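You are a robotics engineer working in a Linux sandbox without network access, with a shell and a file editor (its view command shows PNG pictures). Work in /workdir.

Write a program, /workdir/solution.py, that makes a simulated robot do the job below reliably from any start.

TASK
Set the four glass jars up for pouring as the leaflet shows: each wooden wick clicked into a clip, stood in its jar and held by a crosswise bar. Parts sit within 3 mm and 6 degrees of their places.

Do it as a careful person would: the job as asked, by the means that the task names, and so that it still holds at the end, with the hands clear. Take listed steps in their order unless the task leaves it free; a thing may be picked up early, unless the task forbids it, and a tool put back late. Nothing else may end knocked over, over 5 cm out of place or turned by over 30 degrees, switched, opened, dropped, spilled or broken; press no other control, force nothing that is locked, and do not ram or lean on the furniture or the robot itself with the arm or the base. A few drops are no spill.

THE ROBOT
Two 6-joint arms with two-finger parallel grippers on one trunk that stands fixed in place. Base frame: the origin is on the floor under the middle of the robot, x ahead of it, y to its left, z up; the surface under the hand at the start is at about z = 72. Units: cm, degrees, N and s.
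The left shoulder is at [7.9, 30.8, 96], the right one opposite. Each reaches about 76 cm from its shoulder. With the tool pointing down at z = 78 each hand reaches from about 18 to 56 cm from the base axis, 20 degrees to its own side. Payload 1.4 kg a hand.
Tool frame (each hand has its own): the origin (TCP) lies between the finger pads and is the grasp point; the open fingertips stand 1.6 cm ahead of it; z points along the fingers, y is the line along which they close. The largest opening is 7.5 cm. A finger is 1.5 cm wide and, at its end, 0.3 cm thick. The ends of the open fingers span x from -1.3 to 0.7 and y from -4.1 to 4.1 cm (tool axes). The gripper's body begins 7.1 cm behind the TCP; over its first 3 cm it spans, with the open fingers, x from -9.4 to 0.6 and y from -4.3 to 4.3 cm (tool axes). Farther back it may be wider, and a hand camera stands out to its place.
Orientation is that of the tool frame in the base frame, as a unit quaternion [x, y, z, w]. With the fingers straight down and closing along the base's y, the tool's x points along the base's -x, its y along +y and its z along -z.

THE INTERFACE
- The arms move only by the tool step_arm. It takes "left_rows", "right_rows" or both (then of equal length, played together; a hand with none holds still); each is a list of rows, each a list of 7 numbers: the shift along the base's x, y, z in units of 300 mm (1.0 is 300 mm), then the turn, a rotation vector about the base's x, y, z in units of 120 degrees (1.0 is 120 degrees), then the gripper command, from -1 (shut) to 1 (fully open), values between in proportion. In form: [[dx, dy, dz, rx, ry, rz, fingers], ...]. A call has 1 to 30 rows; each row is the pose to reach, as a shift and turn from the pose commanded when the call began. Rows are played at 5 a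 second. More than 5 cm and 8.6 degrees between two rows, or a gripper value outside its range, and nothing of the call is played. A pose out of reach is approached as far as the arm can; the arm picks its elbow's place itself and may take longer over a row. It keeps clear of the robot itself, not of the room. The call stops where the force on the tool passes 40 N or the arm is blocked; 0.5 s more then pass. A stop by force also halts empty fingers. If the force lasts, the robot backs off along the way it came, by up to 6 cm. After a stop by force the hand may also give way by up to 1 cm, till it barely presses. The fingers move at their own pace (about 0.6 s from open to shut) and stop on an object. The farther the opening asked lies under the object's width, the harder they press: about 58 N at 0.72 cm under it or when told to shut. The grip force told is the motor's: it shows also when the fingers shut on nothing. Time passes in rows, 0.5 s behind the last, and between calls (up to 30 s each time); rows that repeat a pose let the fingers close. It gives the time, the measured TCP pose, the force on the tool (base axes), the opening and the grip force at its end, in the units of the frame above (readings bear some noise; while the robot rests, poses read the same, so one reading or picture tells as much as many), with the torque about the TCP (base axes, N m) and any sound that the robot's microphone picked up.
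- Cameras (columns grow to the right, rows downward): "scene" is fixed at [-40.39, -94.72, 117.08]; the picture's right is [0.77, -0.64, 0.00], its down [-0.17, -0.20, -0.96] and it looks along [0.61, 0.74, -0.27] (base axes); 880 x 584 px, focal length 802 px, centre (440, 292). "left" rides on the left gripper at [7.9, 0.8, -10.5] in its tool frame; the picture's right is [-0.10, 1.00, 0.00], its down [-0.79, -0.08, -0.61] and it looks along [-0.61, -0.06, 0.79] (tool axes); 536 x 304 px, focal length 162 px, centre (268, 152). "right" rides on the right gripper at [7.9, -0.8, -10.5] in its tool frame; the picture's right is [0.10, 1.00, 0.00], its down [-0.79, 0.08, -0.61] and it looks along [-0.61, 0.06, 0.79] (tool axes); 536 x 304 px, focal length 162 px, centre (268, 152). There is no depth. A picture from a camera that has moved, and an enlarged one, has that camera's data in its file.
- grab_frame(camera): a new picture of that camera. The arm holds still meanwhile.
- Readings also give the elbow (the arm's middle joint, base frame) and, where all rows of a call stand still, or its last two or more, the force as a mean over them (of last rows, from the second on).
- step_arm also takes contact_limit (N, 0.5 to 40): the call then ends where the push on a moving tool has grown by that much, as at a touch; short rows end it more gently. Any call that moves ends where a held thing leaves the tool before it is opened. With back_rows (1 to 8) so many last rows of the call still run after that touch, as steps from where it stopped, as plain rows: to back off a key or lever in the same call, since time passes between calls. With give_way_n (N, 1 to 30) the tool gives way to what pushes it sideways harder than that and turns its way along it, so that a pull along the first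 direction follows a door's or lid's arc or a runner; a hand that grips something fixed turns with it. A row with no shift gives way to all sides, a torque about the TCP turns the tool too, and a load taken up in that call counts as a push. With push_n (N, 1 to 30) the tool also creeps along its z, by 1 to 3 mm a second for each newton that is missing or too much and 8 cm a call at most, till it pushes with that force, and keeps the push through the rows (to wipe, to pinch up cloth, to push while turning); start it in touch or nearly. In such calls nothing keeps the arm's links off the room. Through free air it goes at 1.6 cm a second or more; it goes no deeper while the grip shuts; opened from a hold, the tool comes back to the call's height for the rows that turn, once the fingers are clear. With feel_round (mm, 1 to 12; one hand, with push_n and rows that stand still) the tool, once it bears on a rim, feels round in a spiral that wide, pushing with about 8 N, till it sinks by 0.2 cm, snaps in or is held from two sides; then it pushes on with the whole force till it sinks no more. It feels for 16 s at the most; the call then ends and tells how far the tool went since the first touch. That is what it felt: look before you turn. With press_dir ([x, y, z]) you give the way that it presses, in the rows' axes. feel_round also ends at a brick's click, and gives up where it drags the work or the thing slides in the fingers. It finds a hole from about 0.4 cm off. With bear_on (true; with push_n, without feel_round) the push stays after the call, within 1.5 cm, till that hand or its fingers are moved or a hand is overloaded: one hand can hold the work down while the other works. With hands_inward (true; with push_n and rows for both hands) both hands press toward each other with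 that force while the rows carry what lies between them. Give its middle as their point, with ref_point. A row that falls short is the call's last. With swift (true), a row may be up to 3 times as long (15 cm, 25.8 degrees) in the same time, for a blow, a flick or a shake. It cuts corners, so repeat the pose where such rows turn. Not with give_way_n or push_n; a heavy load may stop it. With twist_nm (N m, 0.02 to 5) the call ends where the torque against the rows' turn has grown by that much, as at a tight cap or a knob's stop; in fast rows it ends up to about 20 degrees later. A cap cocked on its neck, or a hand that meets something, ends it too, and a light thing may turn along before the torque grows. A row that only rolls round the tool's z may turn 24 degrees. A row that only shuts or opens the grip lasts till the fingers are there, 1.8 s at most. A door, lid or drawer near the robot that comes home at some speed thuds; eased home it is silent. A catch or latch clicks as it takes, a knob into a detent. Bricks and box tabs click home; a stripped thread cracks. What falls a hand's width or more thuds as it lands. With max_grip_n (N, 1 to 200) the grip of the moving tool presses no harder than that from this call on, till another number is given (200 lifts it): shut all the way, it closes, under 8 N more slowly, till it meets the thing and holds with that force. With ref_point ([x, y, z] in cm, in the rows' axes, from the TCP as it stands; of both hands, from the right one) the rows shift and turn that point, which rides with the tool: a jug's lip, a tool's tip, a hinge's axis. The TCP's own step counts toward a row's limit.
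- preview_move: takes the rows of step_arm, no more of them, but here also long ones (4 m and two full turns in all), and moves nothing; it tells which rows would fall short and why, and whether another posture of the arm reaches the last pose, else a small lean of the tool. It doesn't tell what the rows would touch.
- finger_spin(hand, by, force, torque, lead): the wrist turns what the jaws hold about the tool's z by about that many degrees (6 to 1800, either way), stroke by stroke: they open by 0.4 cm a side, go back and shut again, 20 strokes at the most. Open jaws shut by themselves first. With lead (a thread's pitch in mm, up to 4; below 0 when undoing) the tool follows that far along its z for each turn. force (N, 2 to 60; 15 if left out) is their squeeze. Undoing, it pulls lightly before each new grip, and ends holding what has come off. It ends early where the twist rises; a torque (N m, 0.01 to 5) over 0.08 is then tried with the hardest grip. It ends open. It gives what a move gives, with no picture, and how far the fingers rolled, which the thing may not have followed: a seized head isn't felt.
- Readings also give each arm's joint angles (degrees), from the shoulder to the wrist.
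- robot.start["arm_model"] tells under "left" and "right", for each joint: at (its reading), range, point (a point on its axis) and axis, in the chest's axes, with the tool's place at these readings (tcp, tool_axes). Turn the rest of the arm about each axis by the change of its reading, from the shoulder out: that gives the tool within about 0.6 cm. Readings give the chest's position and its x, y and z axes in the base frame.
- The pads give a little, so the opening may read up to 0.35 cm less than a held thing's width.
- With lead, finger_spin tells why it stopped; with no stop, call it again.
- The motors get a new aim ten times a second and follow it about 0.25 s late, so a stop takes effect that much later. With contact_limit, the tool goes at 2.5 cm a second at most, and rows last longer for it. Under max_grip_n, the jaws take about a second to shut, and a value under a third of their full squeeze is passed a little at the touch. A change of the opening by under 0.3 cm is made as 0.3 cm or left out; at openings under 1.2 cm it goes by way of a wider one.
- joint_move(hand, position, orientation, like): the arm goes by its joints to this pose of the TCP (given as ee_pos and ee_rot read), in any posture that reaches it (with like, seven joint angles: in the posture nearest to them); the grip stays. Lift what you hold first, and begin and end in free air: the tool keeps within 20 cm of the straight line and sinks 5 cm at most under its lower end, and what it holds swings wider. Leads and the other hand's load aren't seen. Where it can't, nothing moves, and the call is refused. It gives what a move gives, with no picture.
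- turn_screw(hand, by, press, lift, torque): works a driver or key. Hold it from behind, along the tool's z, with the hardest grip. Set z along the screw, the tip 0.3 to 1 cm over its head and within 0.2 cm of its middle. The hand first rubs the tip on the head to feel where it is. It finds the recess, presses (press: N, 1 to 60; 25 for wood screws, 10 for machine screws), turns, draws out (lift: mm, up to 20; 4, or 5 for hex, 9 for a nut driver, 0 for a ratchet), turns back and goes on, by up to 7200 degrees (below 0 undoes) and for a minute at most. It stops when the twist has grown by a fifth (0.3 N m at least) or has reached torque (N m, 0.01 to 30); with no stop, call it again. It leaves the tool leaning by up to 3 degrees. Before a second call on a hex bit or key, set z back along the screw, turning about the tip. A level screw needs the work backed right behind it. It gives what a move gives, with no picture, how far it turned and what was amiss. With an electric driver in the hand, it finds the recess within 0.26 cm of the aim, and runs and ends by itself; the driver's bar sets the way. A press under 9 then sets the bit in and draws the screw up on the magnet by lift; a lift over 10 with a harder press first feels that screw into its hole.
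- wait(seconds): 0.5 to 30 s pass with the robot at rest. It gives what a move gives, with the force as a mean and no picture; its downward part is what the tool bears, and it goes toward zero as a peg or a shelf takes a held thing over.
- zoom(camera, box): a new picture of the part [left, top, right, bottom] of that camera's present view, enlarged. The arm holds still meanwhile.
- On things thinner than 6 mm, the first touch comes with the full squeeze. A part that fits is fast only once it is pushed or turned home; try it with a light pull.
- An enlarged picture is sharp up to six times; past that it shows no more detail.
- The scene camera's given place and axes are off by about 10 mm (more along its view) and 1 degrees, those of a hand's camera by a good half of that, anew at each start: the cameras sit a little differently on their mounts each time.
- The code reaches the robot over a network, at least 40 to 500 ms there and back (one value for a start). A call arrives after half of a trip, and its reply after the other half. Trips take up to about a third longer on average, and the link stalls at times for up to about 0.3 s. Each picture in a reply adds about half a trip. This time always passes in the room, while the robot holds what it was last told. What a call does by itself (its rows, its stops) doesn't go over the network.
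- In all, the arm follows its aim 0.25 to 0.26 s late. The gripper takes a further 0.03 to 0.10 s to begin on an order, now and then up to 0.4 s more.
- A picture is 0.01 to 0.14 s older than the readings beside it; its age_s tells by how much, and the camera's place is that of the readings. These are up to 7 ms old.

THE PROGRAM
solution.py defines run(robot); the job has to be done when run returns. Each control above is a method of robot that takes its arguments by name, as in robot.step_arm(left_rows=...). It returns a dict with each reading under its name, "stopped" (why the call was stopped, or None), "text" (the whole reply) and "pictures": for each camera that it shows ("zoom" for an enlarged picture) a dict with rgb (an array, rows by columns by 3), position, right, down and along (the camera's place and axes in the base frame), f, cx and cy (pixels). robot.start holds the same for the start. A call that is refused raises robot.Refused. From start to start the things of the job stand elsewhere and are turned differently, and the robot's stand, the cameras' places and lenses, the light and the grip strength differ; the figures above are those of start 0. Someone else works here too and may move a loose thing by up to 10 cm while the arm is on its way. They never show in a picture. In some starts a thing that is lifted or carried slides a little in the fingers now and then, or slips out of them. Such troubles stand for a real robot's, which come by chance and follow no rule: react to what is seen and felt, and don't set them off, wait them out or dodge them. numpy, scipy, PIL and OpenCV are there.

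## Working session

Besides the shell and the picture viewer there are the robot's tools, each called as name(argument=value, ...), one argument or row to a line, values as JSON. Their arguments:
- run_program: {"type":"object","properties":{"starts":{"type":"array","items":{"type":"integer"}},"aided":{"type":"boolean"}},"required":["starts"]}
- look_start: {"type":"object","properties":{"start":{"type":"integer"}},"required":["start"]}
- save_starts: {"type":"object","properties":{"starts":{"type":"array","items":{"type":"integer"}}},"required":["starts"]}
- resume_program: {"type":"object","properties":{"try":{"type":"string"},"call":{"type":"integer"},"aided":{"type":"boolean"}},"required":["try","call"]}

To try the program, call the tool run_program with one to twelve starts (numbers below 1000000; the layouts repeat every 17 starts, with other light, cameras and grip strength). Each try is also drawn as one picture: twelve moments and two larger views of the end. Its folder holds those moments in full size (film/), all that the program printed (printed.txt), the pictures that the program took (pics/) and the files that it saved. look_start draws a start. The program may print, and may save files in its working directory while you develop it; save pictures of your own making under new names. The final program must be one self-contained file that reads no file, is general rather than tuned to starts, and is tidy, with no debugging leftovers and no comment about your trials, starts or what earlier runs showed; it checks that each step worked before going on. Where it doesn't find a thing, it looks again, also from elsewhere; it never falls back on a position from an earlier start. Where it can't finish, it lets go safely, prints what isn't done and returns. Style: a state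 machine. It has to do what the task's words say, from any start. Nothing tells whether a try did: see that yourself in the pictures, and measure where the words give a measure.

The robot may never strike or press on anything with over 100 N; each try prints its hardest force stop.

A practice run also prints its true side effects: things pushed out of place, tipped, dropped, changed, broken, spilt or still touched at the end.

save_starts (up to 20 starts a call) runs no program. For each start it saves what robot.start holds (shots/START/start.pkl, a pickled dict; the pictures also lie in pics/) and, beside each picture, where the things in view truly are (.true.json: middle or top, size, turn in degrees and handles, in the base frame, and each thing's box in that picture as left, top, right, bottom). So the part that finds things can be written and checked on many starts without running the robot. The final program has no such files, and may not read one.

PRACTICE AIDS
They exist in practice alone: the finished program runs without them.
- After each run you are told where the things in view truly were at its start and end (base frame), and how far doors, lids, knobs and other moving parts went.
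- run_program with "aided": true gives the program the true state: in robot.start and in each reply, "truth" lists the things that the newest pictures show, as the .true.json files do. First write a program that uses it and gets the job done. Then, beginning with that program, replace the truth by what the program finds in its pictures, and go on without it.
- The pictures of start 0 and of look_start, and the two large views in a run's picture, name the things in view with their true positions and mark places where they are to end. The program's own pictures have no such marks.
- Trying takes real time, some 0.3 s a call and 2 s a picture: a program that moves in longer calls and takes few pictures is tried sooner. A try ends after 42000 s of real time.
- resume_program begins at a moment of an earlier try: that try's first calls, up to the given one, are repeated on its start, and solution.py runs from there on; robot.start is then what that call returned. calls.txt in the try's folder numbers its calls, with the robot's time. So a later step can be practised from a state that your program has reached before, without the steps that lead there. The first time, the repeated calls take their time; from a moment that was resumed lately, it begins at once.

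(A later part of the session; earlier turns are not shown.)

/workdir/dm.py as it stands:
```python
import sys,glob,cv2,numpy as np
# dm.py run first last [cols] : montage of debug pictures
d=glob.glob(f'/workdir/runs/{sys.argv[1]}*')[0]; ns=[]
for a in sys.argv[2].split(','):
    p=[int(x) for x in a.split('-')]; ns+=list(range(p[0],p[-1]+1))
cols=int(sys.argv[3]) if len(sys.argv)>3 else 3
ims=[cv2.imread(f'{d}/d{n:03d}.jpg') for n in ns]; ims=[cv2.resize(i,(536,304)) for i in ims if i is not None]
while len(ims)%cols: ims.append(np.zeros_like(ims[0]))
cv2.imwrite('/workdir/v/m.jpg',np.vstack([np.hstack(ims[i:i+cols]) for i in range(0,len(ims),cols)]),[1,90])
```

```bash
cd /workdir && grep -n "" runs/028_start43/dbg.txt | sed -n '235,262p' | cut -c1-200; python dm.py 028_start43 88-99,101,109,124 3
```

```text
235:[84 c152]   trim [-0.15 -0.02] [-0.   -0.32] [-0.07 -0.01  0.02 -0.27 -0.01 -0.02] -1.47
236:[85 c153] anchor left jig 0.63 249 [ 0.01 -0.04 -0.    0.01 -0.08 -0.04] fix [-0.57  0.53 -0.24  3.29  1.73  0.3 ]
237:[85 c153] steer 0.03 [-0.02 -0.02]
238:[85 c154] entered [-0.19 -0.    1.28 -0.02  1.01 -0.1 ]
239:[85 c155]   miss [-0.01  0.04 -0.48  0.61  0.08 -0.  ] [ 0.  1.  1. -1.  1.  1.] [0.07 0.03 0.13] [ 1.1  0.3 -0.5]
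240:[86 c156] anchor left jig 0.61 206 [-0.03 -0.06  0.04  0.04  0.18 -0.09] fix [-0.57  0.48 -0.24  3.21  1.73  0.26]
241:[87 c157] load jar 0.7 36 [-0.02  0.01  0.02 -0.14 -0.15 -0.  ] in hand [ 0.13  0.01  0.09 -0.05  0.19  0.01] width 5.47
242:[87 c157] seated [-0.01 -0.   -0.06 -0.01  0.21 -0.06] [ 1.1  0.3 -0.5]
243:[87 c160]   miss [ 0.04 -0.08 -0.8   0.26  0.    0.01] [ 0. -1. -1.  1.  0.  0.] [ 0.42 -0.03  0.37] [ 0.8 -0.6  0.2]
244:[87 c160] == inspect 198.9
245:[88 c161] anchor left jig 0.61 319 [ 0.09 -0.01  0.13  0.52  0.35  0.13] fix [-0.6   0.43 -0.2   3.39  1.74  0.17]
246:[89 c162] find jar 0.7 80 [-0.02  0.01  0.08  0.26 -0.24 -0.  ] at [41.32 29.6  73.05  0.14 -0.05 -6.68]
247:[89 c162] RESULT jar 0 [-0.02  0.02  0.02] 0.15 0 True
248:[89 c162] == choose 198.9
249:[89 c162] chosen 0 left wick 5.39 [49.51 -5.95 72.8   0.    0.    1.54] lean 35.0
250:[89 c162] == pull 198.9
251:[89 c162] travel left [ 49.51  -5.95  85.5    0.88 -32.85   1.54] height 86.59 q [ 43.  53.  60.  37. 111.  39.]
252:[89 c163]   miss [-0.   -0.55  0.73 -0.19 -0.11  0.07] [ 1.  1.  1. -1.  1.  1.] [-0.14  0.08  0.12] [-0.8  0.  -0.8]
253:[90 c164] anchor left mat 0.62 156 [ 0.98  0.78 -0.59  0.72 -0.3   0.22] fix [-0.51  0.42 -0.07  3.74  2.28  0.16]
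254:[90 c165]   miss [ 0.01  0.01  0.3  -0.53 -0.11 -0.13] [ 1. -1.  1. -1. -1.  1.] [ 0.02 -0.07 -0.11] [-0.6  1.2 -1.8]
255:[91 c166] anchor left mat 0.63 157 [-0.02 -0.1  -0.03  0.17 -0.   -0.07] fix [ 0.46  1.2  -0.66  3.95  3.03 -0.01]
256:[91 c167]   miss [-0.04 -0.32 -0.42  0.52  0.01  0.34] [-1.  1.  1. -1.  0.  1.] [ 0.09 -0.06  0.48] [-1.5  2.1  0.2]
257:[92 c168] anchor left mat 0.57 158 [ 0.04  0.16  0.08 -0.02  0.    0.28] fix [ 0.45  1.1  -0.69  4.02  3.11 -0.14]
258:[93 c169] anchor left mat 0.58 158 [-0.03  0.02  0.03  0.02 -0.04  0.05] fix [ 0.49  1.26 -0.62  4.11  3.23  0.13]
259:[93 c169] steer 0.15 [0.12 0.08]
260:[93 c170]   trim [0.12 0.08] [0.14 0.  ] [ 0.04 -0.01 -0.07  0.04  0.02  0.  ] -1.47
261:[93 c171]   trim [0.12 0.04] [0.11 0.13] [-0.01 -0.01 -0.02  0.16  0.03  0.  ] -1.49
262:[93 c172]   trim [0.09 0.1 ] [0.13 0.  ] [ 0.06 -0.01 -0.03 -0.   -0.06 -0.01] -1.49
```

View /workdir/v/m.jpg

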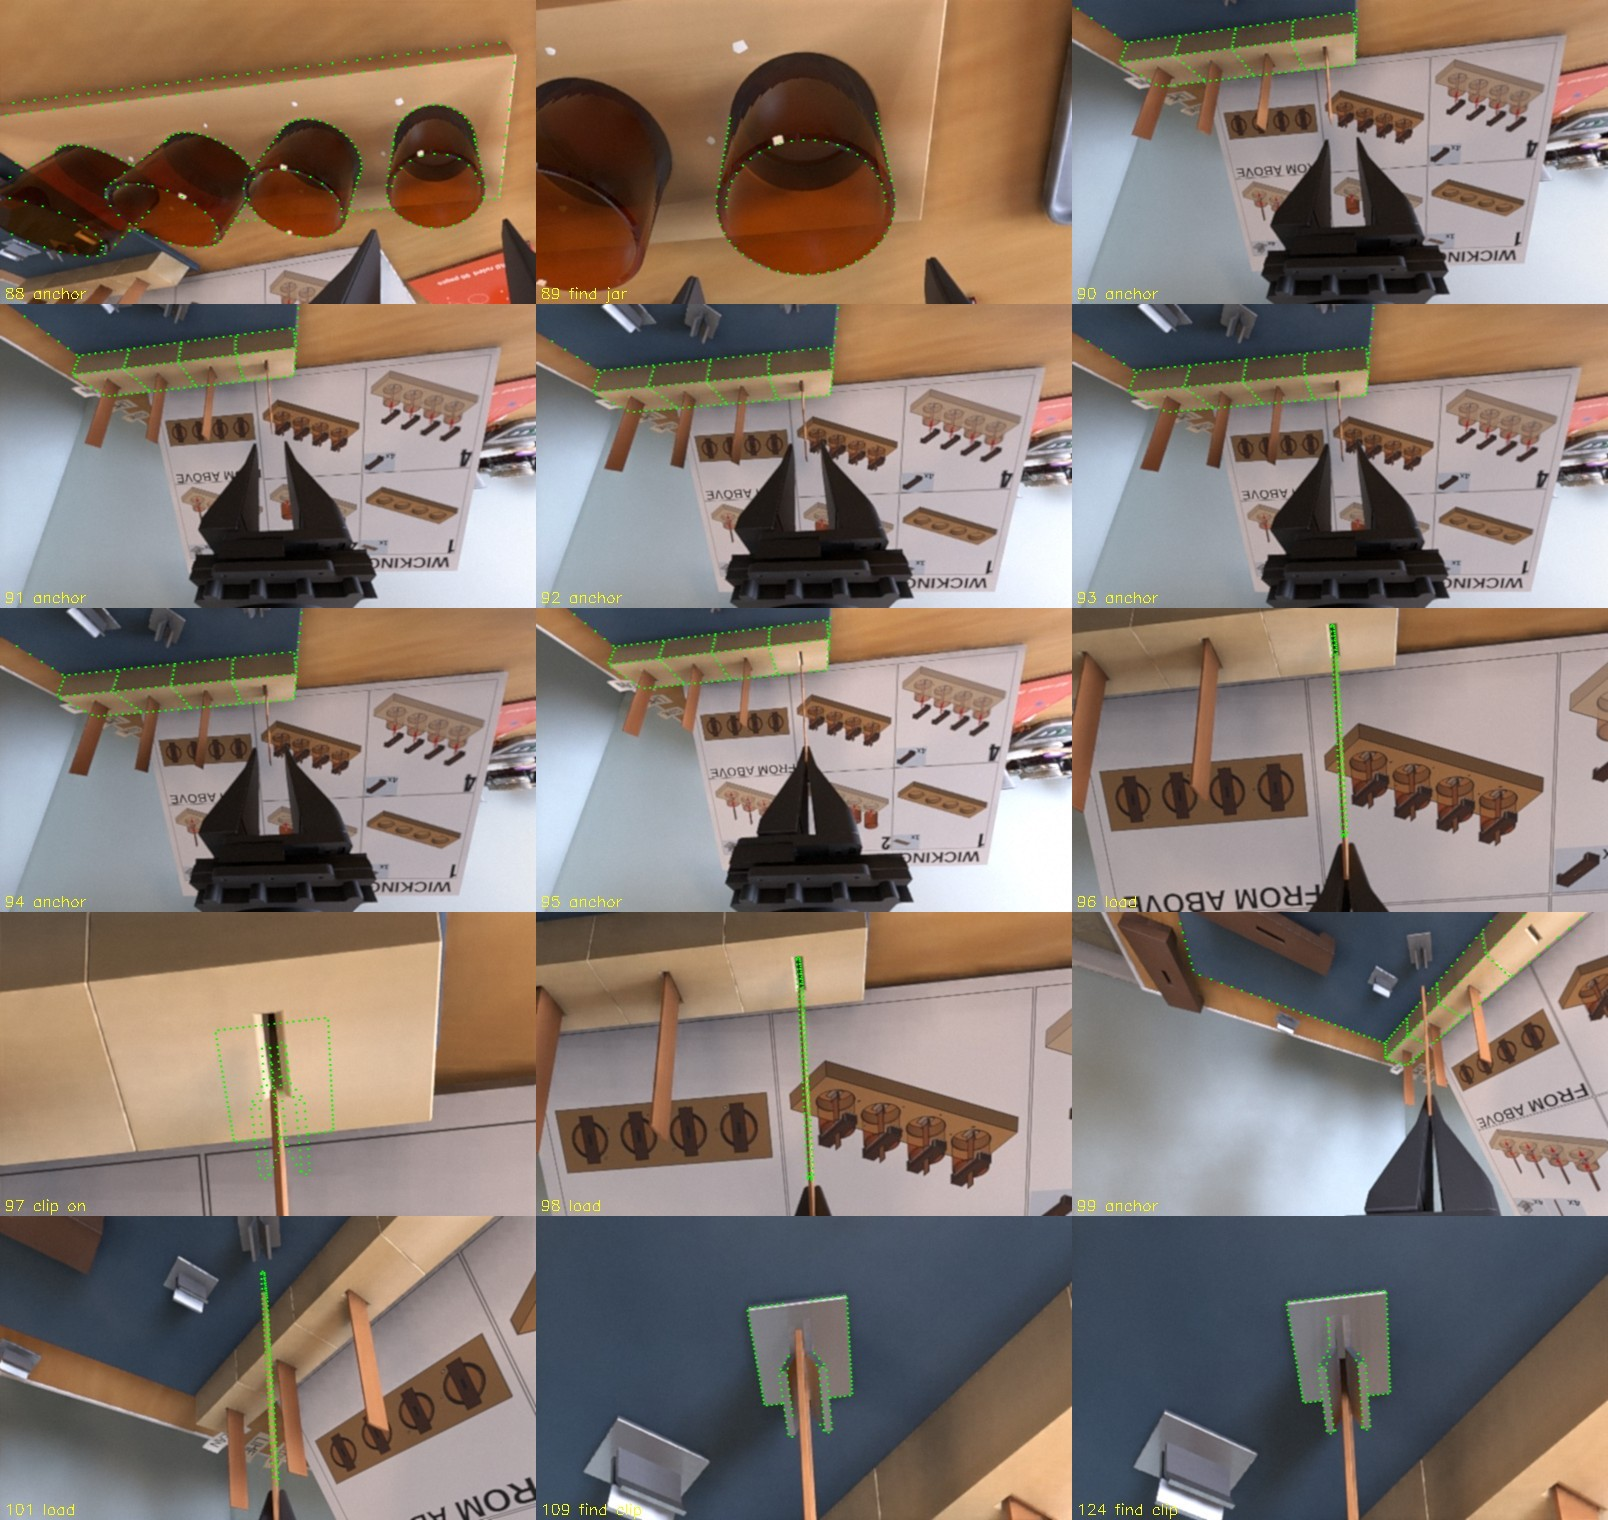

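```bash
cd /workdir && grep -n -E "==|load|slit|funnel|pressed|TROUBLE|clip on|chosen" runs/028_start40/dbg.txt | awk -F'[][ ]' '$2>=140 && $2<=200' | cut -c1-200 | head -70; python dm.py 028_start40 152-161,166,171-174 3
```

```text
389:[140 c257] funnel [0.12 0.09 1.05]
401:[143 c264] slit [-0.27  0.21 -0.07]
402:[143 c264] slit grounded [-0.47  0.2   0.19] seen None
415:[146 c271] funnel [0.09 0.04 1.  ]
425:[149 c276] slit [-0.24  0.15 -0.06]
426:[149 c276] slit grounded [-0.44  0.14  0.2 ] seen None
438:[152 c282] funnel [0.1  0.07 1.02]
449:[155 c288] slit [-0.34  0.05 -0.15]
450:[155 c288] slit grounded [-0.6   0.03  0.2 ] seen None
458:[157 c292] funnel [-0.06 -0.06  1.08]
469:[160 c298] slit [-0.21 -0.02 -0.14]
470:[160 c298] slit grounded [-0.47 -0.04  0.2 ] seen None
484:[163 c306] funnel [ 0.04 -0.02  1.03]
495:[166 c312] slit [-0.26 -0.05 -0.19]
496:[166 c312] slit grounded [-0.55 -0.07  0.2 ] seen None
504:[168 c316] funnel [-0.01 -0.04  1.08]
515:[171 c322] slit [-0.14 -0.06  0.17]
516:[171 c322] slit grounded [-0.17 -0.06  0.2 ] seen None
517:[171 c328] pressed 28  [ 1.5  3.  20.1] [ 0.39  3.1   0.56 -8.66 -2.5   0.54]
521:[172 c332] TROUBLE a clip is not where it was
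522:[172 c332] == recover 380.8
524:[173 c335] load wick 0.33 109 [-0.22  0.15  0.01  0.2   0.29 -0.14] in hand [ 1.    0.12 -0.19 -0.31 -1.05  0.17] width 0.0
526:[173 c337] == resume 388.1
527:[173 c337] == search 388.1
566:[187 c348] == resume 391.5
567:[187 c348] == choose 391.5
568:[187 c348] chosen 1 right wick 6.33 [37.71 -5.42 71.65  1.99 -0.01  3.53] lean 20.0
569:[187 c348] == fetch 391.5
574:[189 c351] TROUBLE a wick is not where it was
575:[189 c351] == recover 414.0
577:[189 c354] == resume 419.2
578:[189 c354] == search 419.2
608:[199 c361] == resume 421.1
609:[199 c361] == choose 421.1
610:[199 c361] chosen 1 right wick 6.84 [ 54.48 -11.24  72.8    0.     0.     2.77] lean 20.0
611:[199 c361] == pull 421.1
```

View /workdir/v/m.jpg

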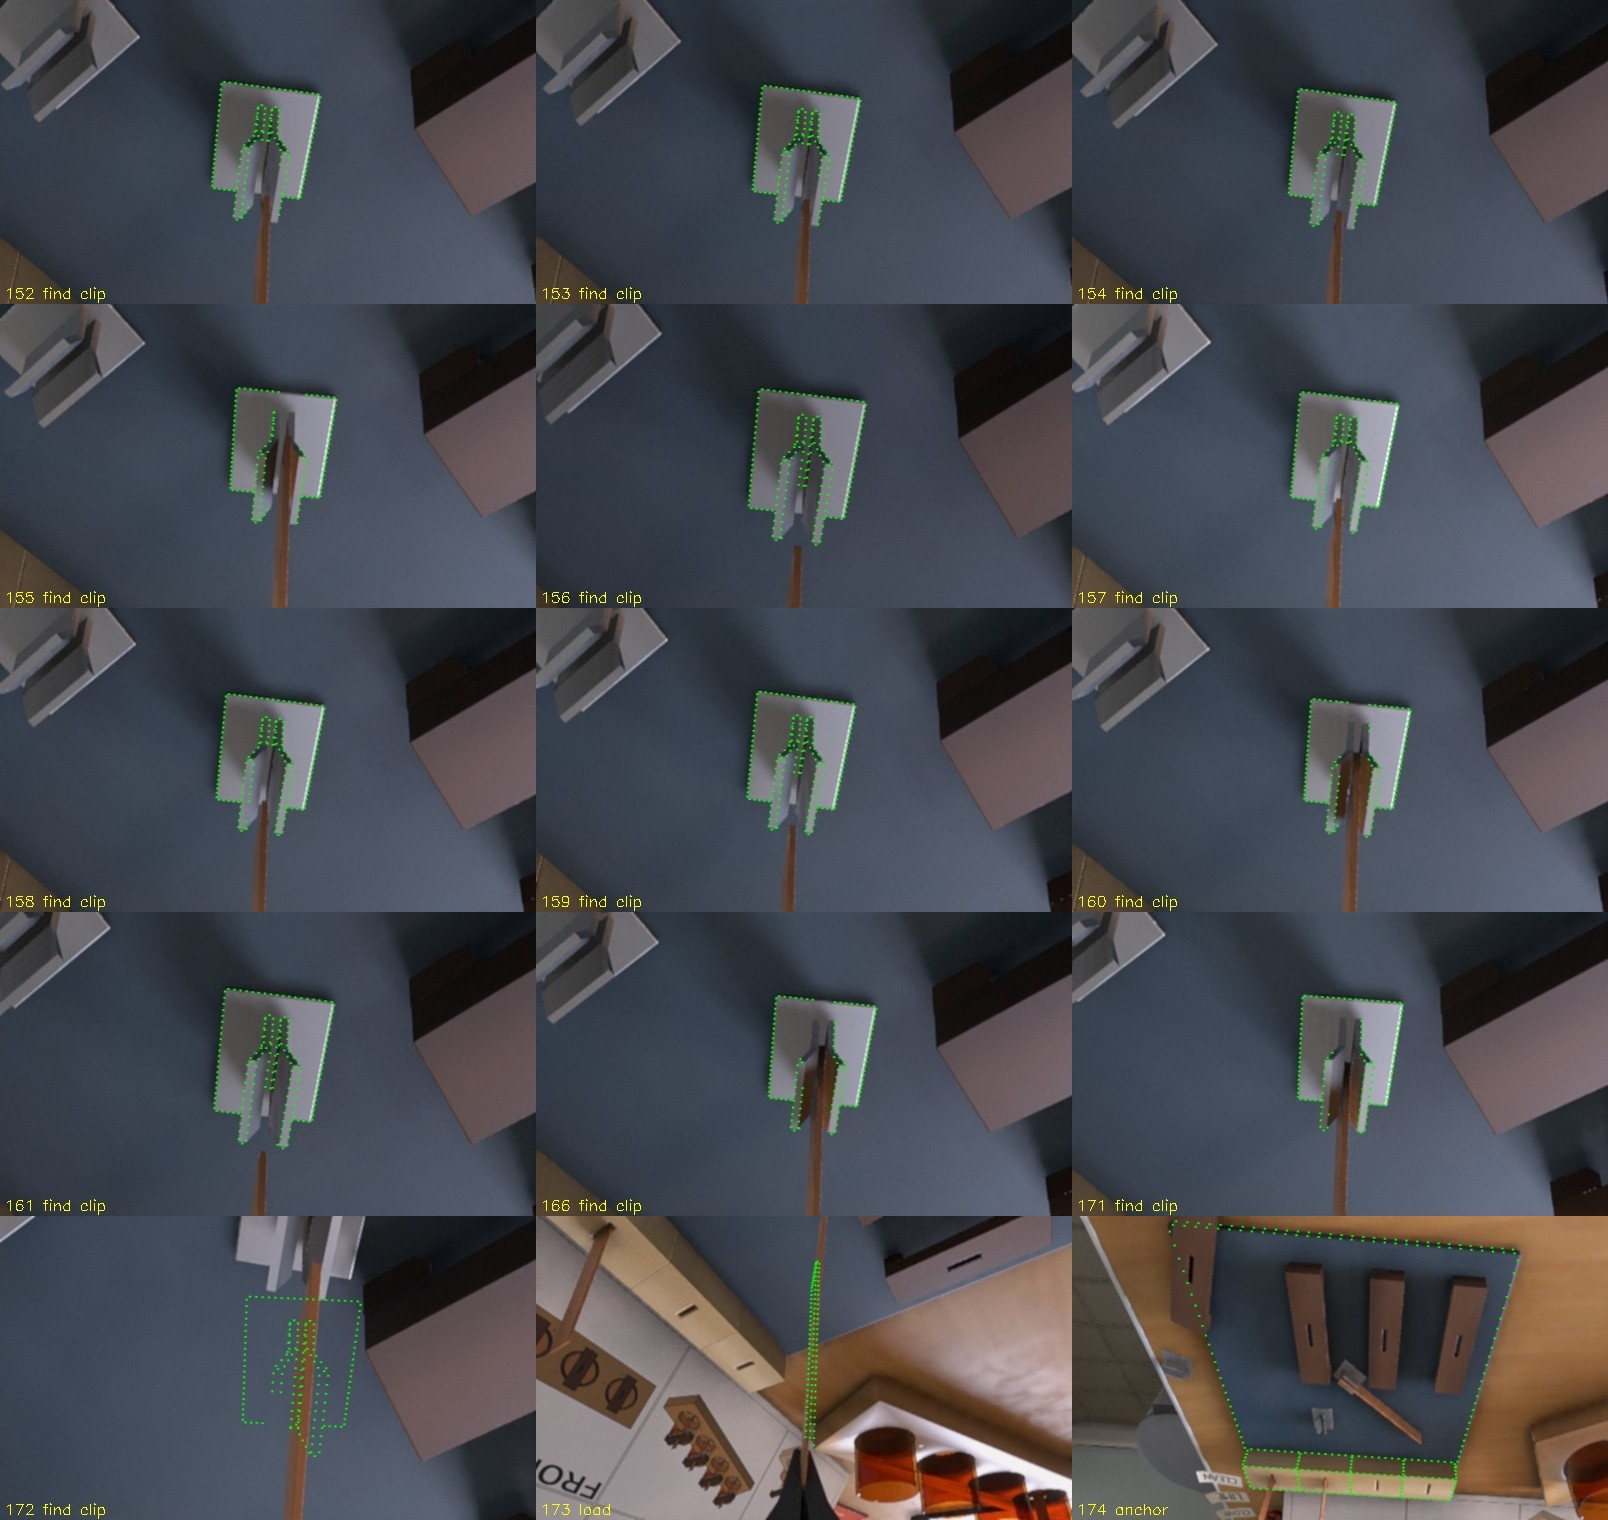

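```bash
cd /workdir && for r in runs/028_*; do echo $r; grep -n -E "load wick|slit|pressed" $r/dbg.txt | head -24 | cut -c1-170; done
```

```text
runs/028_start37
272:[98 c183] load wick 0.74 101 [-0.01  0.   -0.01 -0.06 -0.    0.06] in hand [ 0.14  0.    0.41  0.04  0.33 -0.08] width 0.0
274:[100 c185] load wick 0.74 101 [-0.    0.   -0.    0.04 -0.   -0.02] in hand [ 0.14  0.01  0.41  0.01  0.33 -0.04] width 0.0
281:[103 c189] load wick 0.64 101 [ 0.01  0.   -0.    0.01 -0.04  0.06] in hand [ 0.14  0.    0.41  0.02  0.31 -0.11] width 0.0
300:[108 c199] slit [0.03 0.01 0.22]
301:[108 c199] slit grounded [0.04 0.01 0.2 ] seen None
303:[108 c202] pressed 16 snap [-1.4 -0.6 18.4] [-0.    0.53  0.05 -0.41  0.28 -0.02]
409:[144 c274] load wick 0.72 94 [ 0.    0.   -0.01 -0.03  0.    0.26] in hand [ 0.06  0.    0.02 -0.03  0.06 -0.26] width 0.0
411:[146 c276] load wick 0.75 95 [ 0.02  0.   -0.    0.01 -0.05 -0.01] in hand [ 0.04  0.01  0.03 -0.03  0.02 -0.25] width 0.0
418:[149 c280] load wick 0.73 96 [-0.03 -0.   -0.01  0.01  0.12 -0.17] in hand [ 0.07  0.    0.03  0.    0.13 -0.08] width 0.0
440:[155 c291] slit [ 0.05 -0.01  0.09]
441:[155 c291] slit grounded [-0.01 -0.02  0.2 ] seen None
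443:[155 c293] pressed 12 snap [-4.5 -2.4 12.5] [ 0.09  0.5  -0.16 -0.05  0.21 -0.08]
554:[191 c370] load wick 0.77 95 [ 0.06  0.    0.01 -0.05 -0.19  0.12] in hand [-0.1   0.    0.   -0.   -0.15 -0.13] width 0.0
556:[193 c372] load wick 0.71 95 [ 0.06  0.    0.01 -0.02 -0.21  0.01] in hand [-0.16  0.01  0.01  0.01 -0.36 -0.14] width 0.0
563:[196 c376] load wick 0.64 95 [ 0.   -0.01 -0.01 -0.01  0.05  0.  ] in hand [-0.16  0.    0.02 -0.03 -0.33 -0.13] width 0.0
591:[203 c391] slit [-0.2   0.01  0.39]
592:[203 c391] slit grounded [-0.07  0.03  0.2 ] seen None
593:[203 c397] pressed 28  [-2.3 -0.4 26. ] [-0.    1.21  0.3  -0.22  0.41 -0.01]
614:[208 c411] slit [-0.18  0.03  0.13]
615:[208 c411] slit grounded [-0.23  0.02  0.2 ] seen None
637:[214 c422] slit [-0.13  0.02  0.27]
638:[214 c422] slit grounded [-0.08  0.03  0.2 ] seen None
640:[214 c425] pressed 16 snap [-1.8 -1.  17.3] [ 0.09  0.56  0.03 -0.51 -0.12 -0.09]
699:[233 c469] load wick 0.74 94 [ 0.01  0.01 -0.    0.02 -0.03  0.25] in hand [ 0.03  0.01 -0.04 -0.07  0.29 -0.24] width 0.0
runs/028_start38
263:[96 c178] load wick 0.72 97 [ 0.01  0.01 -0.    0.09 -0.    0.17] in hand [-0.05  0.01  0.03 -0.14  0.15 -0.13] width 0.04
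265:[98 c180] load wick 0.75 97 [ 0.   -0.   -0.   -0.02  0.02  0.03] in hand [-0.05  0.01  0.03 -0.13  0.16 -0.17] width 0.04
272:[101 c184] load wick 0.75 97 [-0.01 -0.   -0.01 -0.05  0.07 -0.11] in hand [-0.04  0.01  0.03 -0.04  0.22 -0.08] width 0.04
291:[106 c194] slit [-0.28 -0.02  0.  ]
292:[106 c194] slit grounded [-0.41 -0.03  0.2 ] seen None
315:[112 c206] slit [-0.05 -0.02  0.28]
316:[112 c206] slit grounded [-0.   -0.02  0.2 ] seen None
318:[112 c208] pressed 12 snap [-4.8  0.4 13.5] [ 0.03  0.38 -0.03 -0.11  0.08  0.01]
418:[145 c275] load wick 0.73 99 [ 0.01  0.01 -0.01  0.05  0.    0.24] in hand [ 0.03  0.01  0.21 -0.13  0.14 -0.21] width 0.04
420:[147 c277] load wick 0.7 99 [ 0.01 -0.   -0.    0.   -0.02 -0.04] in hand [ 0.02  0.01  0.22 -0.12  0.12 -0.17] width 0.04
427:[150 c281] load wick 0.74 100 [-0.04 -0.   -0.02 -0.01  0.16 -0.13] in hand [ 0.06  0.    0.21 -0.04  0.28 -0.06] width 0.04
450:[156 c293] slit [ 0.09 -0.01  0.06]
451:[156 c293] slit grounded [-0.   -0.02  0.2 ] seen None
453:[156 c295] pressed 12 snap [-4.9 -0.9 15.9] [ 0.03  0.43 -0.09 -0.1   0.04 -0.04]
550:[188 c361] load wick 0.7 99 [ 0.02 -0.02  0.   -0.13 -0.07  0.17] in hand [ 0.04 -0.01  0.1   0.02  0.23 -0.2 ] width 0.04
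552:[190 c363] load wick 0.71 99 [ 0.01  0.   -0.01  0.06 -0.02  0.01] in hand [ 0.03 -0.01  0.11 -0.03  0.22 -0.19] width 0.04
559:[193 c367] load wick 0.76 99 [-0.01  0.02  0.01  0.1   0.01 -0.28] in hand [ 0.01 -0.    0.11  0.11  0.13  0.06] width 0.04
587:[199 c384] slit [0.14 0.02 0.31]
588:[199 c384] slit grounded [0.24 0.03 0.2 ] seen None
607:[204 c394] slit [0.03 0.03 0.19]
608:[204 c394] slit grounded [0.02 0.03 0.2 ] seen None
610:[204 c396] pressed 12 snap [-2.5 -0.6 15.1] [ 0.02  0.28  0.01 -0.06  0.38  0.03]
691:[229 c458] load wick 0.74 97 [ 0.01  0.01 -0.01  0.07  0.01  0.23] in hand [-0.04  0.01  0.01 -0.14  0.07 -0.19] width 0.04
693:[231 c460] load wick 0.75 97 [ 0.    0.   -0.01  0.    0.03 -0.01] in hand [-0.03  0.01  0.02 -0.13  0.11 -0.19] width 0.04
runs/028_start40
246:[93 c167] load wick 0.83 106 [-0.02  0.05 -0.01  0.1   0.07  0.06] in hand [ 0.35  0.05  0.41 -0.12  0.42  0.01] width 0.0
248:[95 c169] load wick 0.82 106 [ 0.    0.   -0.01  0.02  0.02  0.  ] in hand [ 0.36  0.05  0.42 -0.13  0.44  0.01] width 0.0
255:[98 c173] load wick 0.82 106 [-0.    0.01 -0.01  0.09 -0.01 -0.09] in hand [ 0.37  0.06  0.42 -0.15  0.46  0.14] width 0.0
278:[104 c185] slit [-0.22  0.02 -0.06]
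279:[104 c185] slit grounded [-0.47  0.03  0.2 ] seen None
297:[109 c194] slit [-0.09  0.01  0.31]
298:[109 c194] slit grounded [0.02 0.01 0.2 ] seen None
300:[109 c195] pressed 8 snap [-2.8  2.4  9.7] [ 0.05  0.39  0.02 -0.34 -0.02  0.03]
368:[132 c244] load wick 0.6 120 [ 0.09 -0.04 -1.48 -0.08 -0.28  0.15] in hand [ 0.71 -0.04  1.8   0.01 -0.81 -0.18] width 0.0
370:[134 c246] load wick 0.55 120 [ 0.07  0.    0.01 -0.07 -0.22 -0.  ] in hand [ 0.64 -0.04  1.82  0.09 -1.02 -0.21] width 0.0
376:[137 c250] load wick 0.47 120 [-0.01  0.03  0.    0.13  0.12 -0.02] in hand [ 0.63 -0.02  1.82 -0.06 -1.04 -0.11] width 0.0
401:[143 c264] slit [-0.27  0.21 -0.07]
402:[143 c264] slit grounded [-0.47  0.2   0.19] seen None
425:[149 c276] slit [-0.24  0.15 -0.06]
426:[149 c276] slit grounded [-0.44  0.14  0.2 ] seen None
449:[155 c288] slit [-0.34  0.05 -0.15]
450:[155 c288] slit grounded [-0.6   0.03  0.2 ] seen None
469:[160 c298] slit [-0.21 -0.02 -0.14]
470:[160 c298] slit grounded [-0.47 -0.04  0.2 ] seen None
495:[166 c312] slit [-0.26 -0.05 -0.19]
496:[166 c312] slit grounded [-0.55 -0.07  0.2 ] seen None
515:[171 c322] slit [-0.14 -0.06  0.17]
516:[171 c322] slit grounded [-0.17 -0.06  0.2 ] seen None
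517:[171 c328] pressed 28  [ 1.5  3.  20.1] [ 0.39  3.1   0.56 -8.66 -2.5   0.54]
runs/028_start43
269:[96 c177] load wick 0.67 130 [-0.07 -0.02 -1.52  0.17  0.22  0.37] in hand [ 1.33  0.02  1.63 -0.35  0.37 -0.21] width 0.02
271:[98 c179] load wick 0.66 131 [-0.02  0.01 -0.    0.05  0.07 -0.  ] in hand [ 1.35  0.03  1.62 -0.4   0.44 -0.18] width 0.02
278:[101 c183] load wick 0.47 120 [-0.01 -0.02  0.51 -0.26  0.25 -0.41] in hand [ 1.06  0.    1.21  0.13  0.42 -0.05] width 0.0
309:[109 c199] slit [-0.33 -0.   -0.49]
310:[109 c199] slit grounded [-0.9   0.02  0.21] seen None
330:[114 c210] slit [-0.42  0.04 -0.31]
331:[114 c210] slit grounded [-0.86  0.05  0.21] seen None
345:[118 c217] slit [-0.19  0.05  0.07]
346:[118 c217] slit grounded [-0.31  0.05  0.2 ] seen None
372:[124 c232] slit [-0.14  0.05  0.18]
373:[124 c232] slit grounded [-0.16  0.05  0.2 ] seen None
374:[124 c238] pressed 28  [ 1.5 -1.2 18.9] [  0.28   4.77   1.17 -14.51  -0.1    0.11]
381:[126 c245] load wick 0.44 110 [-0.15 -0.16  0.02 -0.55  0.57 -0.03] in hand [ 1.21 -0.15 -0.57  0.79  0.38 -0.48] width 0.0
781:[221 c375] load wick 0.34 93 [ 0.06  0.04  0.02  0.3  -0.16  0.02] in hand [-0.22  0.04  0.05 -0.29 -1.09  0.03] width 0.0
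783:[223 c377] load wick 0.31 93 [ 0.05  0.03  0.02  0.22 -0.15  0.02] in hand [-0.21  0.03  0.05 -0.22 -1.08  0.02] width 0.0
787:[224 c380] load wick 0.37 118 [ 0.11 -0.11 -1.99 -0.07 -0.31  0.03] in hand [ 0.15 -0.27  2.01  0.06 -1.23 -0.07] width 0.0
895:[251 c421] load wick 0.61 121 [ 0.03  0.08 -0.52 -0.89 -0.14 -0.36] in hand [0.85 0.15 1.32 0.97 0.97 0.06] width 0.0
897:[253 c423] load wick 0.62 153 [-0.01 -0.33 -1.96 -0.09  0.09  0.02] in hand [1.55 0.11 3.19 1.04 1.06 0.  ] width 0.0
904:[256 c427] load wick 0.21 151 [-0.06 -0.09 -0.01  0.86 -0.53  0.37] in hand [ 1.56  0.01  3.19 -0.04  1.06 -0.  ] width 0.0
908:[257 c430] load wick 0.11 151 [-0.02 -0.05  0.    0.96 -0.59  0.37] in hand [ 1.54  0.06  3.19 -0.15  1.06  0.05] width 0.0
```

```bash
cd /workdir && cat src/shape.py
```

```text
class Shape:
    """Points along the edges of a thing, and the convex blocks that hide them."""

    def __init__(self, step, cell=0.1, middle=(0, 0, 0)):
        self.step, self.cell, self.middle = step, cell, np.array(middle, float)
        self.blocks, self.corners = [], np.zeros((0, 3))
        self.points, self.tangents = np.zeros((0, 3)), np.zeros((0, 3))

    def add(self, points, tangents):
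        self.points = np.vstack([self.points, points])
        self.tangents = np.vstack([self.tangents, np.broadcast_to(tangents, np.shape(points))])

    def edge(self, a, b, step=None):
        self.add(*segment(a, b, step or self.step))

    def loop(self, corners, step=None):
        for a, b in zip(corners, np.roll(corners, -1, 0)):
            self.edge(a, b, step)

    def block(self, corners):
        self.blocks.append(np.unique(ConvexHull(corners).equations.round(6), axis=0))
        self.corners = np.vstack([self.corners, corners])

    def clear(self, points, eye):
        """Which points no block hides from the eye."""
        seen = np.ones(len(points), bool)
        way = eye - points
        way /= np.linalg.norm(way, axis=1, keepdims=True)
        for planes in self.blocks:
            depth = points @ planes[:, :3].T + planes[:, 3] + 0.004
            slope = way @ planes[:, :3].T
            slope = np.where(np.abs(slope) < 1e-9, 1e-9, slope)
            cross = -depth / slope
            enter = np.where(slope < 0, cross, 0).max(1)
            seen &= np.maximum(enter, 0) >= np.where(slope > 0, cross, 1e9).min(1)
        return seen

    def outline(self, eye):
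        seen = self.clear(self.points, eye)
        return self.points[seen], self.tangents[seen]


def segment(a, b, step):
    a, b = np.asarray(a, float), np.asarray(b, float)
    count = max(1, round(np.linalg.norm(b - a) / step))
    return a + np.outer((np.arange(count) + 0.5) / count, b - a), np.tile(unit(b - a), (count, 1))


def circle(x, y, z, radius, count):
    angles = (np.arange(count) + 0.5) * 2 * np.pi / count
    c, s = np.cos(angles), np.sin(angles)
    return np.c_[x + radius * c, y + radius * s, np.full(count, z)], np.c_[-s, c, 0 * c]


def rectangle(x0, x1, y0, y1, z):
    return np.array([(x0, y0, z), (x1, y0, z), (x1, y1, z), (x0, y1, z)], float)


def cuboid(x0, x1, y0, y1, z0, z1):
    return np.vstack([rectangle(x0, x1, y0, y1, z0), rectangle(x0, x1, y0, y1, z1)])


def traces(view, shape, place):
    """The edge points that a view shows of a thing: own points, pixels and normals."""
    points, tangents = shape.outline(apply(inverse(place), view.eye[:3, 3]))
    world = apply(place, points)
    pixels = view.project(world)
    along = view.project(apply(place, points + 0.01 * tangents)) - pixels
    length = np.linalg.norm(along, axis=1)
    keep = view.shows(pixels) & (length > 0.002 * view.scale(world))
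    along = along[keep] / length[keep, None]
    return points[keep], pixels[keep], np.c_[-along[:, 1], along[:, 0]]


def edges_near(view, pixels, normals, reach, blur):
    """For each pixel the steps in colour along its normal: offsets and strengths."""
    offsets = np.arange(-math.ceil(reach) - 2, math.ceil(reach) + 2.5, 0.5)
    along = np.c_[normals[:, 1], -normals[:, 0]]
    spots = pixels[:, None] + offsets[None, :, None] * normals[:, None]
    profile = sum(sample(view.soft(blur), spots + k * along[:, None]) for k in (-2, -1, 0, 1, 2)) / 5
    slope = np.linalg.norm(profile[:, 2:] - profile[:, :-2], axis=2) * view.shows(spots[:, 1:-1], 1)
    left, middle, right = slope[:, :-2], slope[:, 1:-1], slope[:, 2:]
    peak = (middle > left) & (middle >= right) & (left > 0) & (right > 0)
    fine = 0.25 * (left - right) / np.minimum(left - 2 * middle + right, -1e-9)
    strength = np.where(peak, middle * blur, 0)
    order = np.argsort(-strength, 1)[:, :4]
    return np.take_along_axis(offsets[2:-2] + fine * peak, order, 1), np.take_along_axis(strength, order, 1)


@dataclass
class Fit:
    """A thing's pose as fitted to pictures, and the share of its edges that were seen there."""
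    place: np.ndarray
    score: float = 0.0
    count = 0  #D


def stiffness(spread, place, pivot):
    """The weights that hold a pose to within spread (3 in cm, 3 in degrees), which is told in the pivot's frame."""
    change = np.eye(6)
    change[:3, 3:] = np.cross(np.eye(3), pivot[:3, 3] - place[:3, 3]).T
    change = np.kron(np.eye(2), pivot[:3, :3].T) @ change
    change /= (np.asarray(spread, float) * np.r_[1, 1, 1, np.radians([1, 1, 1])])[:, None]
    return change.T @ change


def track(views, shape, guess, spread, reaches=(8, 4, 2), start=None, pivot=None):
    """Fit a shape's edges to the views. spread: how far guess may be off."""
    prior = stiffness(spread, guess, guess if pivot is None else pivot)
    place = guess if start is None else start
    for reach in reaches:
        found = []
        for view in views:
            points, pixels, normals = traces(view, shape, place)
            if len(points):
                offsets, strengths = edges_near(view, pixels, normals, reach, 0.8 if reach < 6 else 1.2)
                found.append((view, points, pixels, normals, offsets, strengths / (strengths + 0.03)))
        if sum(len(f[1]) for f in found) < 8:
            return Fit(place)
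        for width in np.geomspace(reach * 0.6, max(reach * 0.25, 0.6), 5):
            matrix, vector, votes = prior.copy(), prior @ gap(place, guess), []
            for view, points, pixels, normals, offsets, strengths in found:
                world = apply(place, points)
                misses = offsets - np.sum((view.project(world) - pixels) * normals, 1)[:, None]
                weights = strengths ** 2 * np.exp(-0.5 * (misses / width) ** 2)
                nearest = weights.argmax(1)[:, None]
                miss, weight = (np.take_along_axis(a, nearest, 1)[:, 0] for a in (misses, weights))
                local = (world - view.eye[:3, 3]) @ view.eye[:3, :3]
                pull = np.c_[normals, -np.sum(normals * local[:, :2], 1) / local[:, 2]] * view.f / local[:, 2:]
                pull = pull @ view.eye[:3, :3].T
                rows = np.c_[pull, np.cross(world - place[:3, 3], pull)]
                trust = weight / (1.5 + width) ** 2
                matrix += rows.T @ (rows * trust[:, None])
                vector += rows.T @ (trust * miss)
                votes.append(np.max(strengths * np.exp(-0.5 * (misses / 0.9) ** 2), 1))
            place = moved(place, np.linalg.solve(matrix, vector))
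    votes, normals = np.concatenate(votes), np.vstack([f[3] for f in found])
    seen, every = normals.T @ (normals * votes[:, None]), normals.T @ normals
    least = linalg.eigh(seen + 2 * votes.mean() * np.eye(2), every + 2 * np.eye(2))[0][0]
    fit = Fit(place, (votes.mean() + least) / 2 * min(1.0, len(votes) / (0.2 * len(shape.points))))
    fit.count, fit.scatter = len(votes), np.linalg.inv(matrix)  #D
    return fit


def balance(directions):
    """Weights that add up to one and give the edges of either way an equal say."""
    spread = directions.T @ directions + 0.02 * len(directions) * np.eye(2) + 1e-9
    weights = np.sum(directions @ np.linalg.inv(spread) * directions, 1)
    return weights / max(weights.sum(), 1e-9)


def edge_field(view, xs, ys, height, cell):
    """The directions (as doubled angles) of the picture's edges on a level grid."""
    grid = np.stack(np.broadcast_arrays(xs[None, :], ys[:, None], height), -1)
    pixels = view.project(grid)
    blur = float(np.clip(round(0.5 * cell * float(view.scale(grid.mean((0, 1)))), 1), 0.6, 4))
    flat = sample(view.soft(blur), pixels)
    gx, gy = (cv2.Sobel(flat, cv2.CV_32F, *order) / 8 for order in ((1, 0), (0, 1)))
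    power = np.sum(gx * gx + gy * gy, 2)
    ways = np.dstack([np.sum(gx * gx - gy * gy, 2), np.sum(2 * gx * gy, 2)]) / (power + 0.04 ** 2)[..., None]
    return cv2.GaussianBlur((ways * view.shows(pixels, 2)[..., None]).astype(np.float32), (0, 0), 0.7)


def sweep(view, shape, guess, half, yaws, cell, count):
    """Places within half of guess, turned by yaws, where the picture's edges match the shape's.

    The shape is cut into level slices, and each is matched on its own plane.
    """
    eye, middle = view.eye[:3, 3], apply(guess, shape.middle)
    places = [pose(turn(Z, yaw) @ guess[:3, :3], guess[:3, 3]) for yaw in yaws]
    outlines = [shape.outline(apply(inverse(place), eye)) for place in places]
    points = np.vstack([apply(place, outline[0]) for place, outline in zip(places, outlines)])
    tangents = np.vstack([outline[1] @ place[:3, :3].T for place, outline in zip(places, outlines)])
    owners = np.repeat(np.arange(len(places)), [len(outline[0]) for outline in outlines])
    weights = np.concatenate([balance(tangents[owners == k, :2]) for k in range(len(places))])
    weights = 0.8 * weights + 0.2 / np.bincount(owners)[owners]
    span = np.ceil(np.broadcast_to(half, 2) / cell).astype(int)
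    thickness = 2.5 * max(eye[2] - middle[2], 5) / span.max()
    slices = ((points[:, 2].max() - points[:, 2]) / thickness).astype(int)
    scores = np.zeros((len(places), 2 * span[1] + 1, 2 * span[0] + 1), np.float32)
    for part in (slices == index for index in np.unique(slices)):
        height = points[part, 2].mean()
        a, b = (eye[:2] + e[:, :2] * (height - eye[2]) / np.minimum(e[:, 2:], -2)
                for e in (points[part] - eye, points[part] + 0.01 * tangents[part] - eye))
        angles = 2 * np.arctan2(*(b - a).T[::-1])
        cells = np.round((a - middle[:2]) / cell).astype(int)
        low, high = cells.min(0), cells.max(0)
        kernels = np.zeros((len(places), *(high - low + 1)[::-1], 2), np.float32)
        np.add.at(kernels, (owners[part], *(cells - low).T[::-1]), -np.c_[np.cos(angles), np.sin(angles)] * weights[part, None])
        xs, ys = (middle[i] + cell * np.arange(low[i] - span[i], high[i] + span[i] + 1) for i in (0, 1))
        edges = edge_field(view, xs, ys, height, cell)
        scores += np.array([cv2.matchTemplate(edges, kernel, cv2.TM_CCORR) for kernel in kernels])
    peaks = np.argwhere(scores == ndimage.maximum_filter(scores, (3, 5, 5)))
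    peaks = peaks[np.argsort(-scores[tuple(peaks.T)])[:count]]
    return [Fit(shift((i - span[0]) * cell, (j - span[1]) * cell, 0) @ places[k], scores[k, j, i]) for k, j, i in peaks]


def candidates(view, shape, guess, spread, half, yaws=(0,), count=4, cell=None):
    """Fits of a shape within half of guess."""
    scale = float(view.scale(apply(guess, shape.middle)))
    cell = cell or max(shape.cell, 1.2 / scale)
    reach = float(np.clip(2.5 * cell * scale, 5, 12))
    return [track([view], shape, rough.place, spread, (reach, 0.5 * reach + 1, 3, 2))
            for rough in sweep(view, shape, guess, half, yaws, cell, count)]


def best(fits):
    return max(fits, key=lambda fit: fit.score)


def polish(view, shape, fit, guess, spread):
    """A middling fit may have caught the wrong edges: try again from nearer, from farther and from beside it."""
    if not 0.3 < fit.score < 0.7:
        return fit
    middle = apply(fit.place, shape.middle)
    axes = turn(Z, math.degrees(gap(guess, fit.place)[5])) @ guess[:3, :3]
    place, ray = pose(axes, middle - axes @ shape.middle), middle - view.eye[:3, 3]
    steps = [ray * share for share in (-0.06, -0.03, 0.03, 0.06)]
    steps += [axes @ way * length for way, length in ((X, -0.5), (X, 0.5), (X, -0.2), (X, 0.2), (Y, -0.25), (Y, 0.25))]
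    other = best([track([view], shape, pose(None, step) @ place, spread, (7, 4, 2)) for step in steps])
    return other if other.score > fit.score + 0.03 else fit


def locate(view, shape, guess, spread, half=0.0, yaws=(0,), count=4):
    """The best fit of a shape at guess or within half of it."""
    fits = [track([view], shape, guess, spread, (10, 6, 3, 2))]
    fits += candidates(view, shape, guess, spread, half, yaws, count) if half else []
    return polish(view, shape, best(fits), guess, spread)
```

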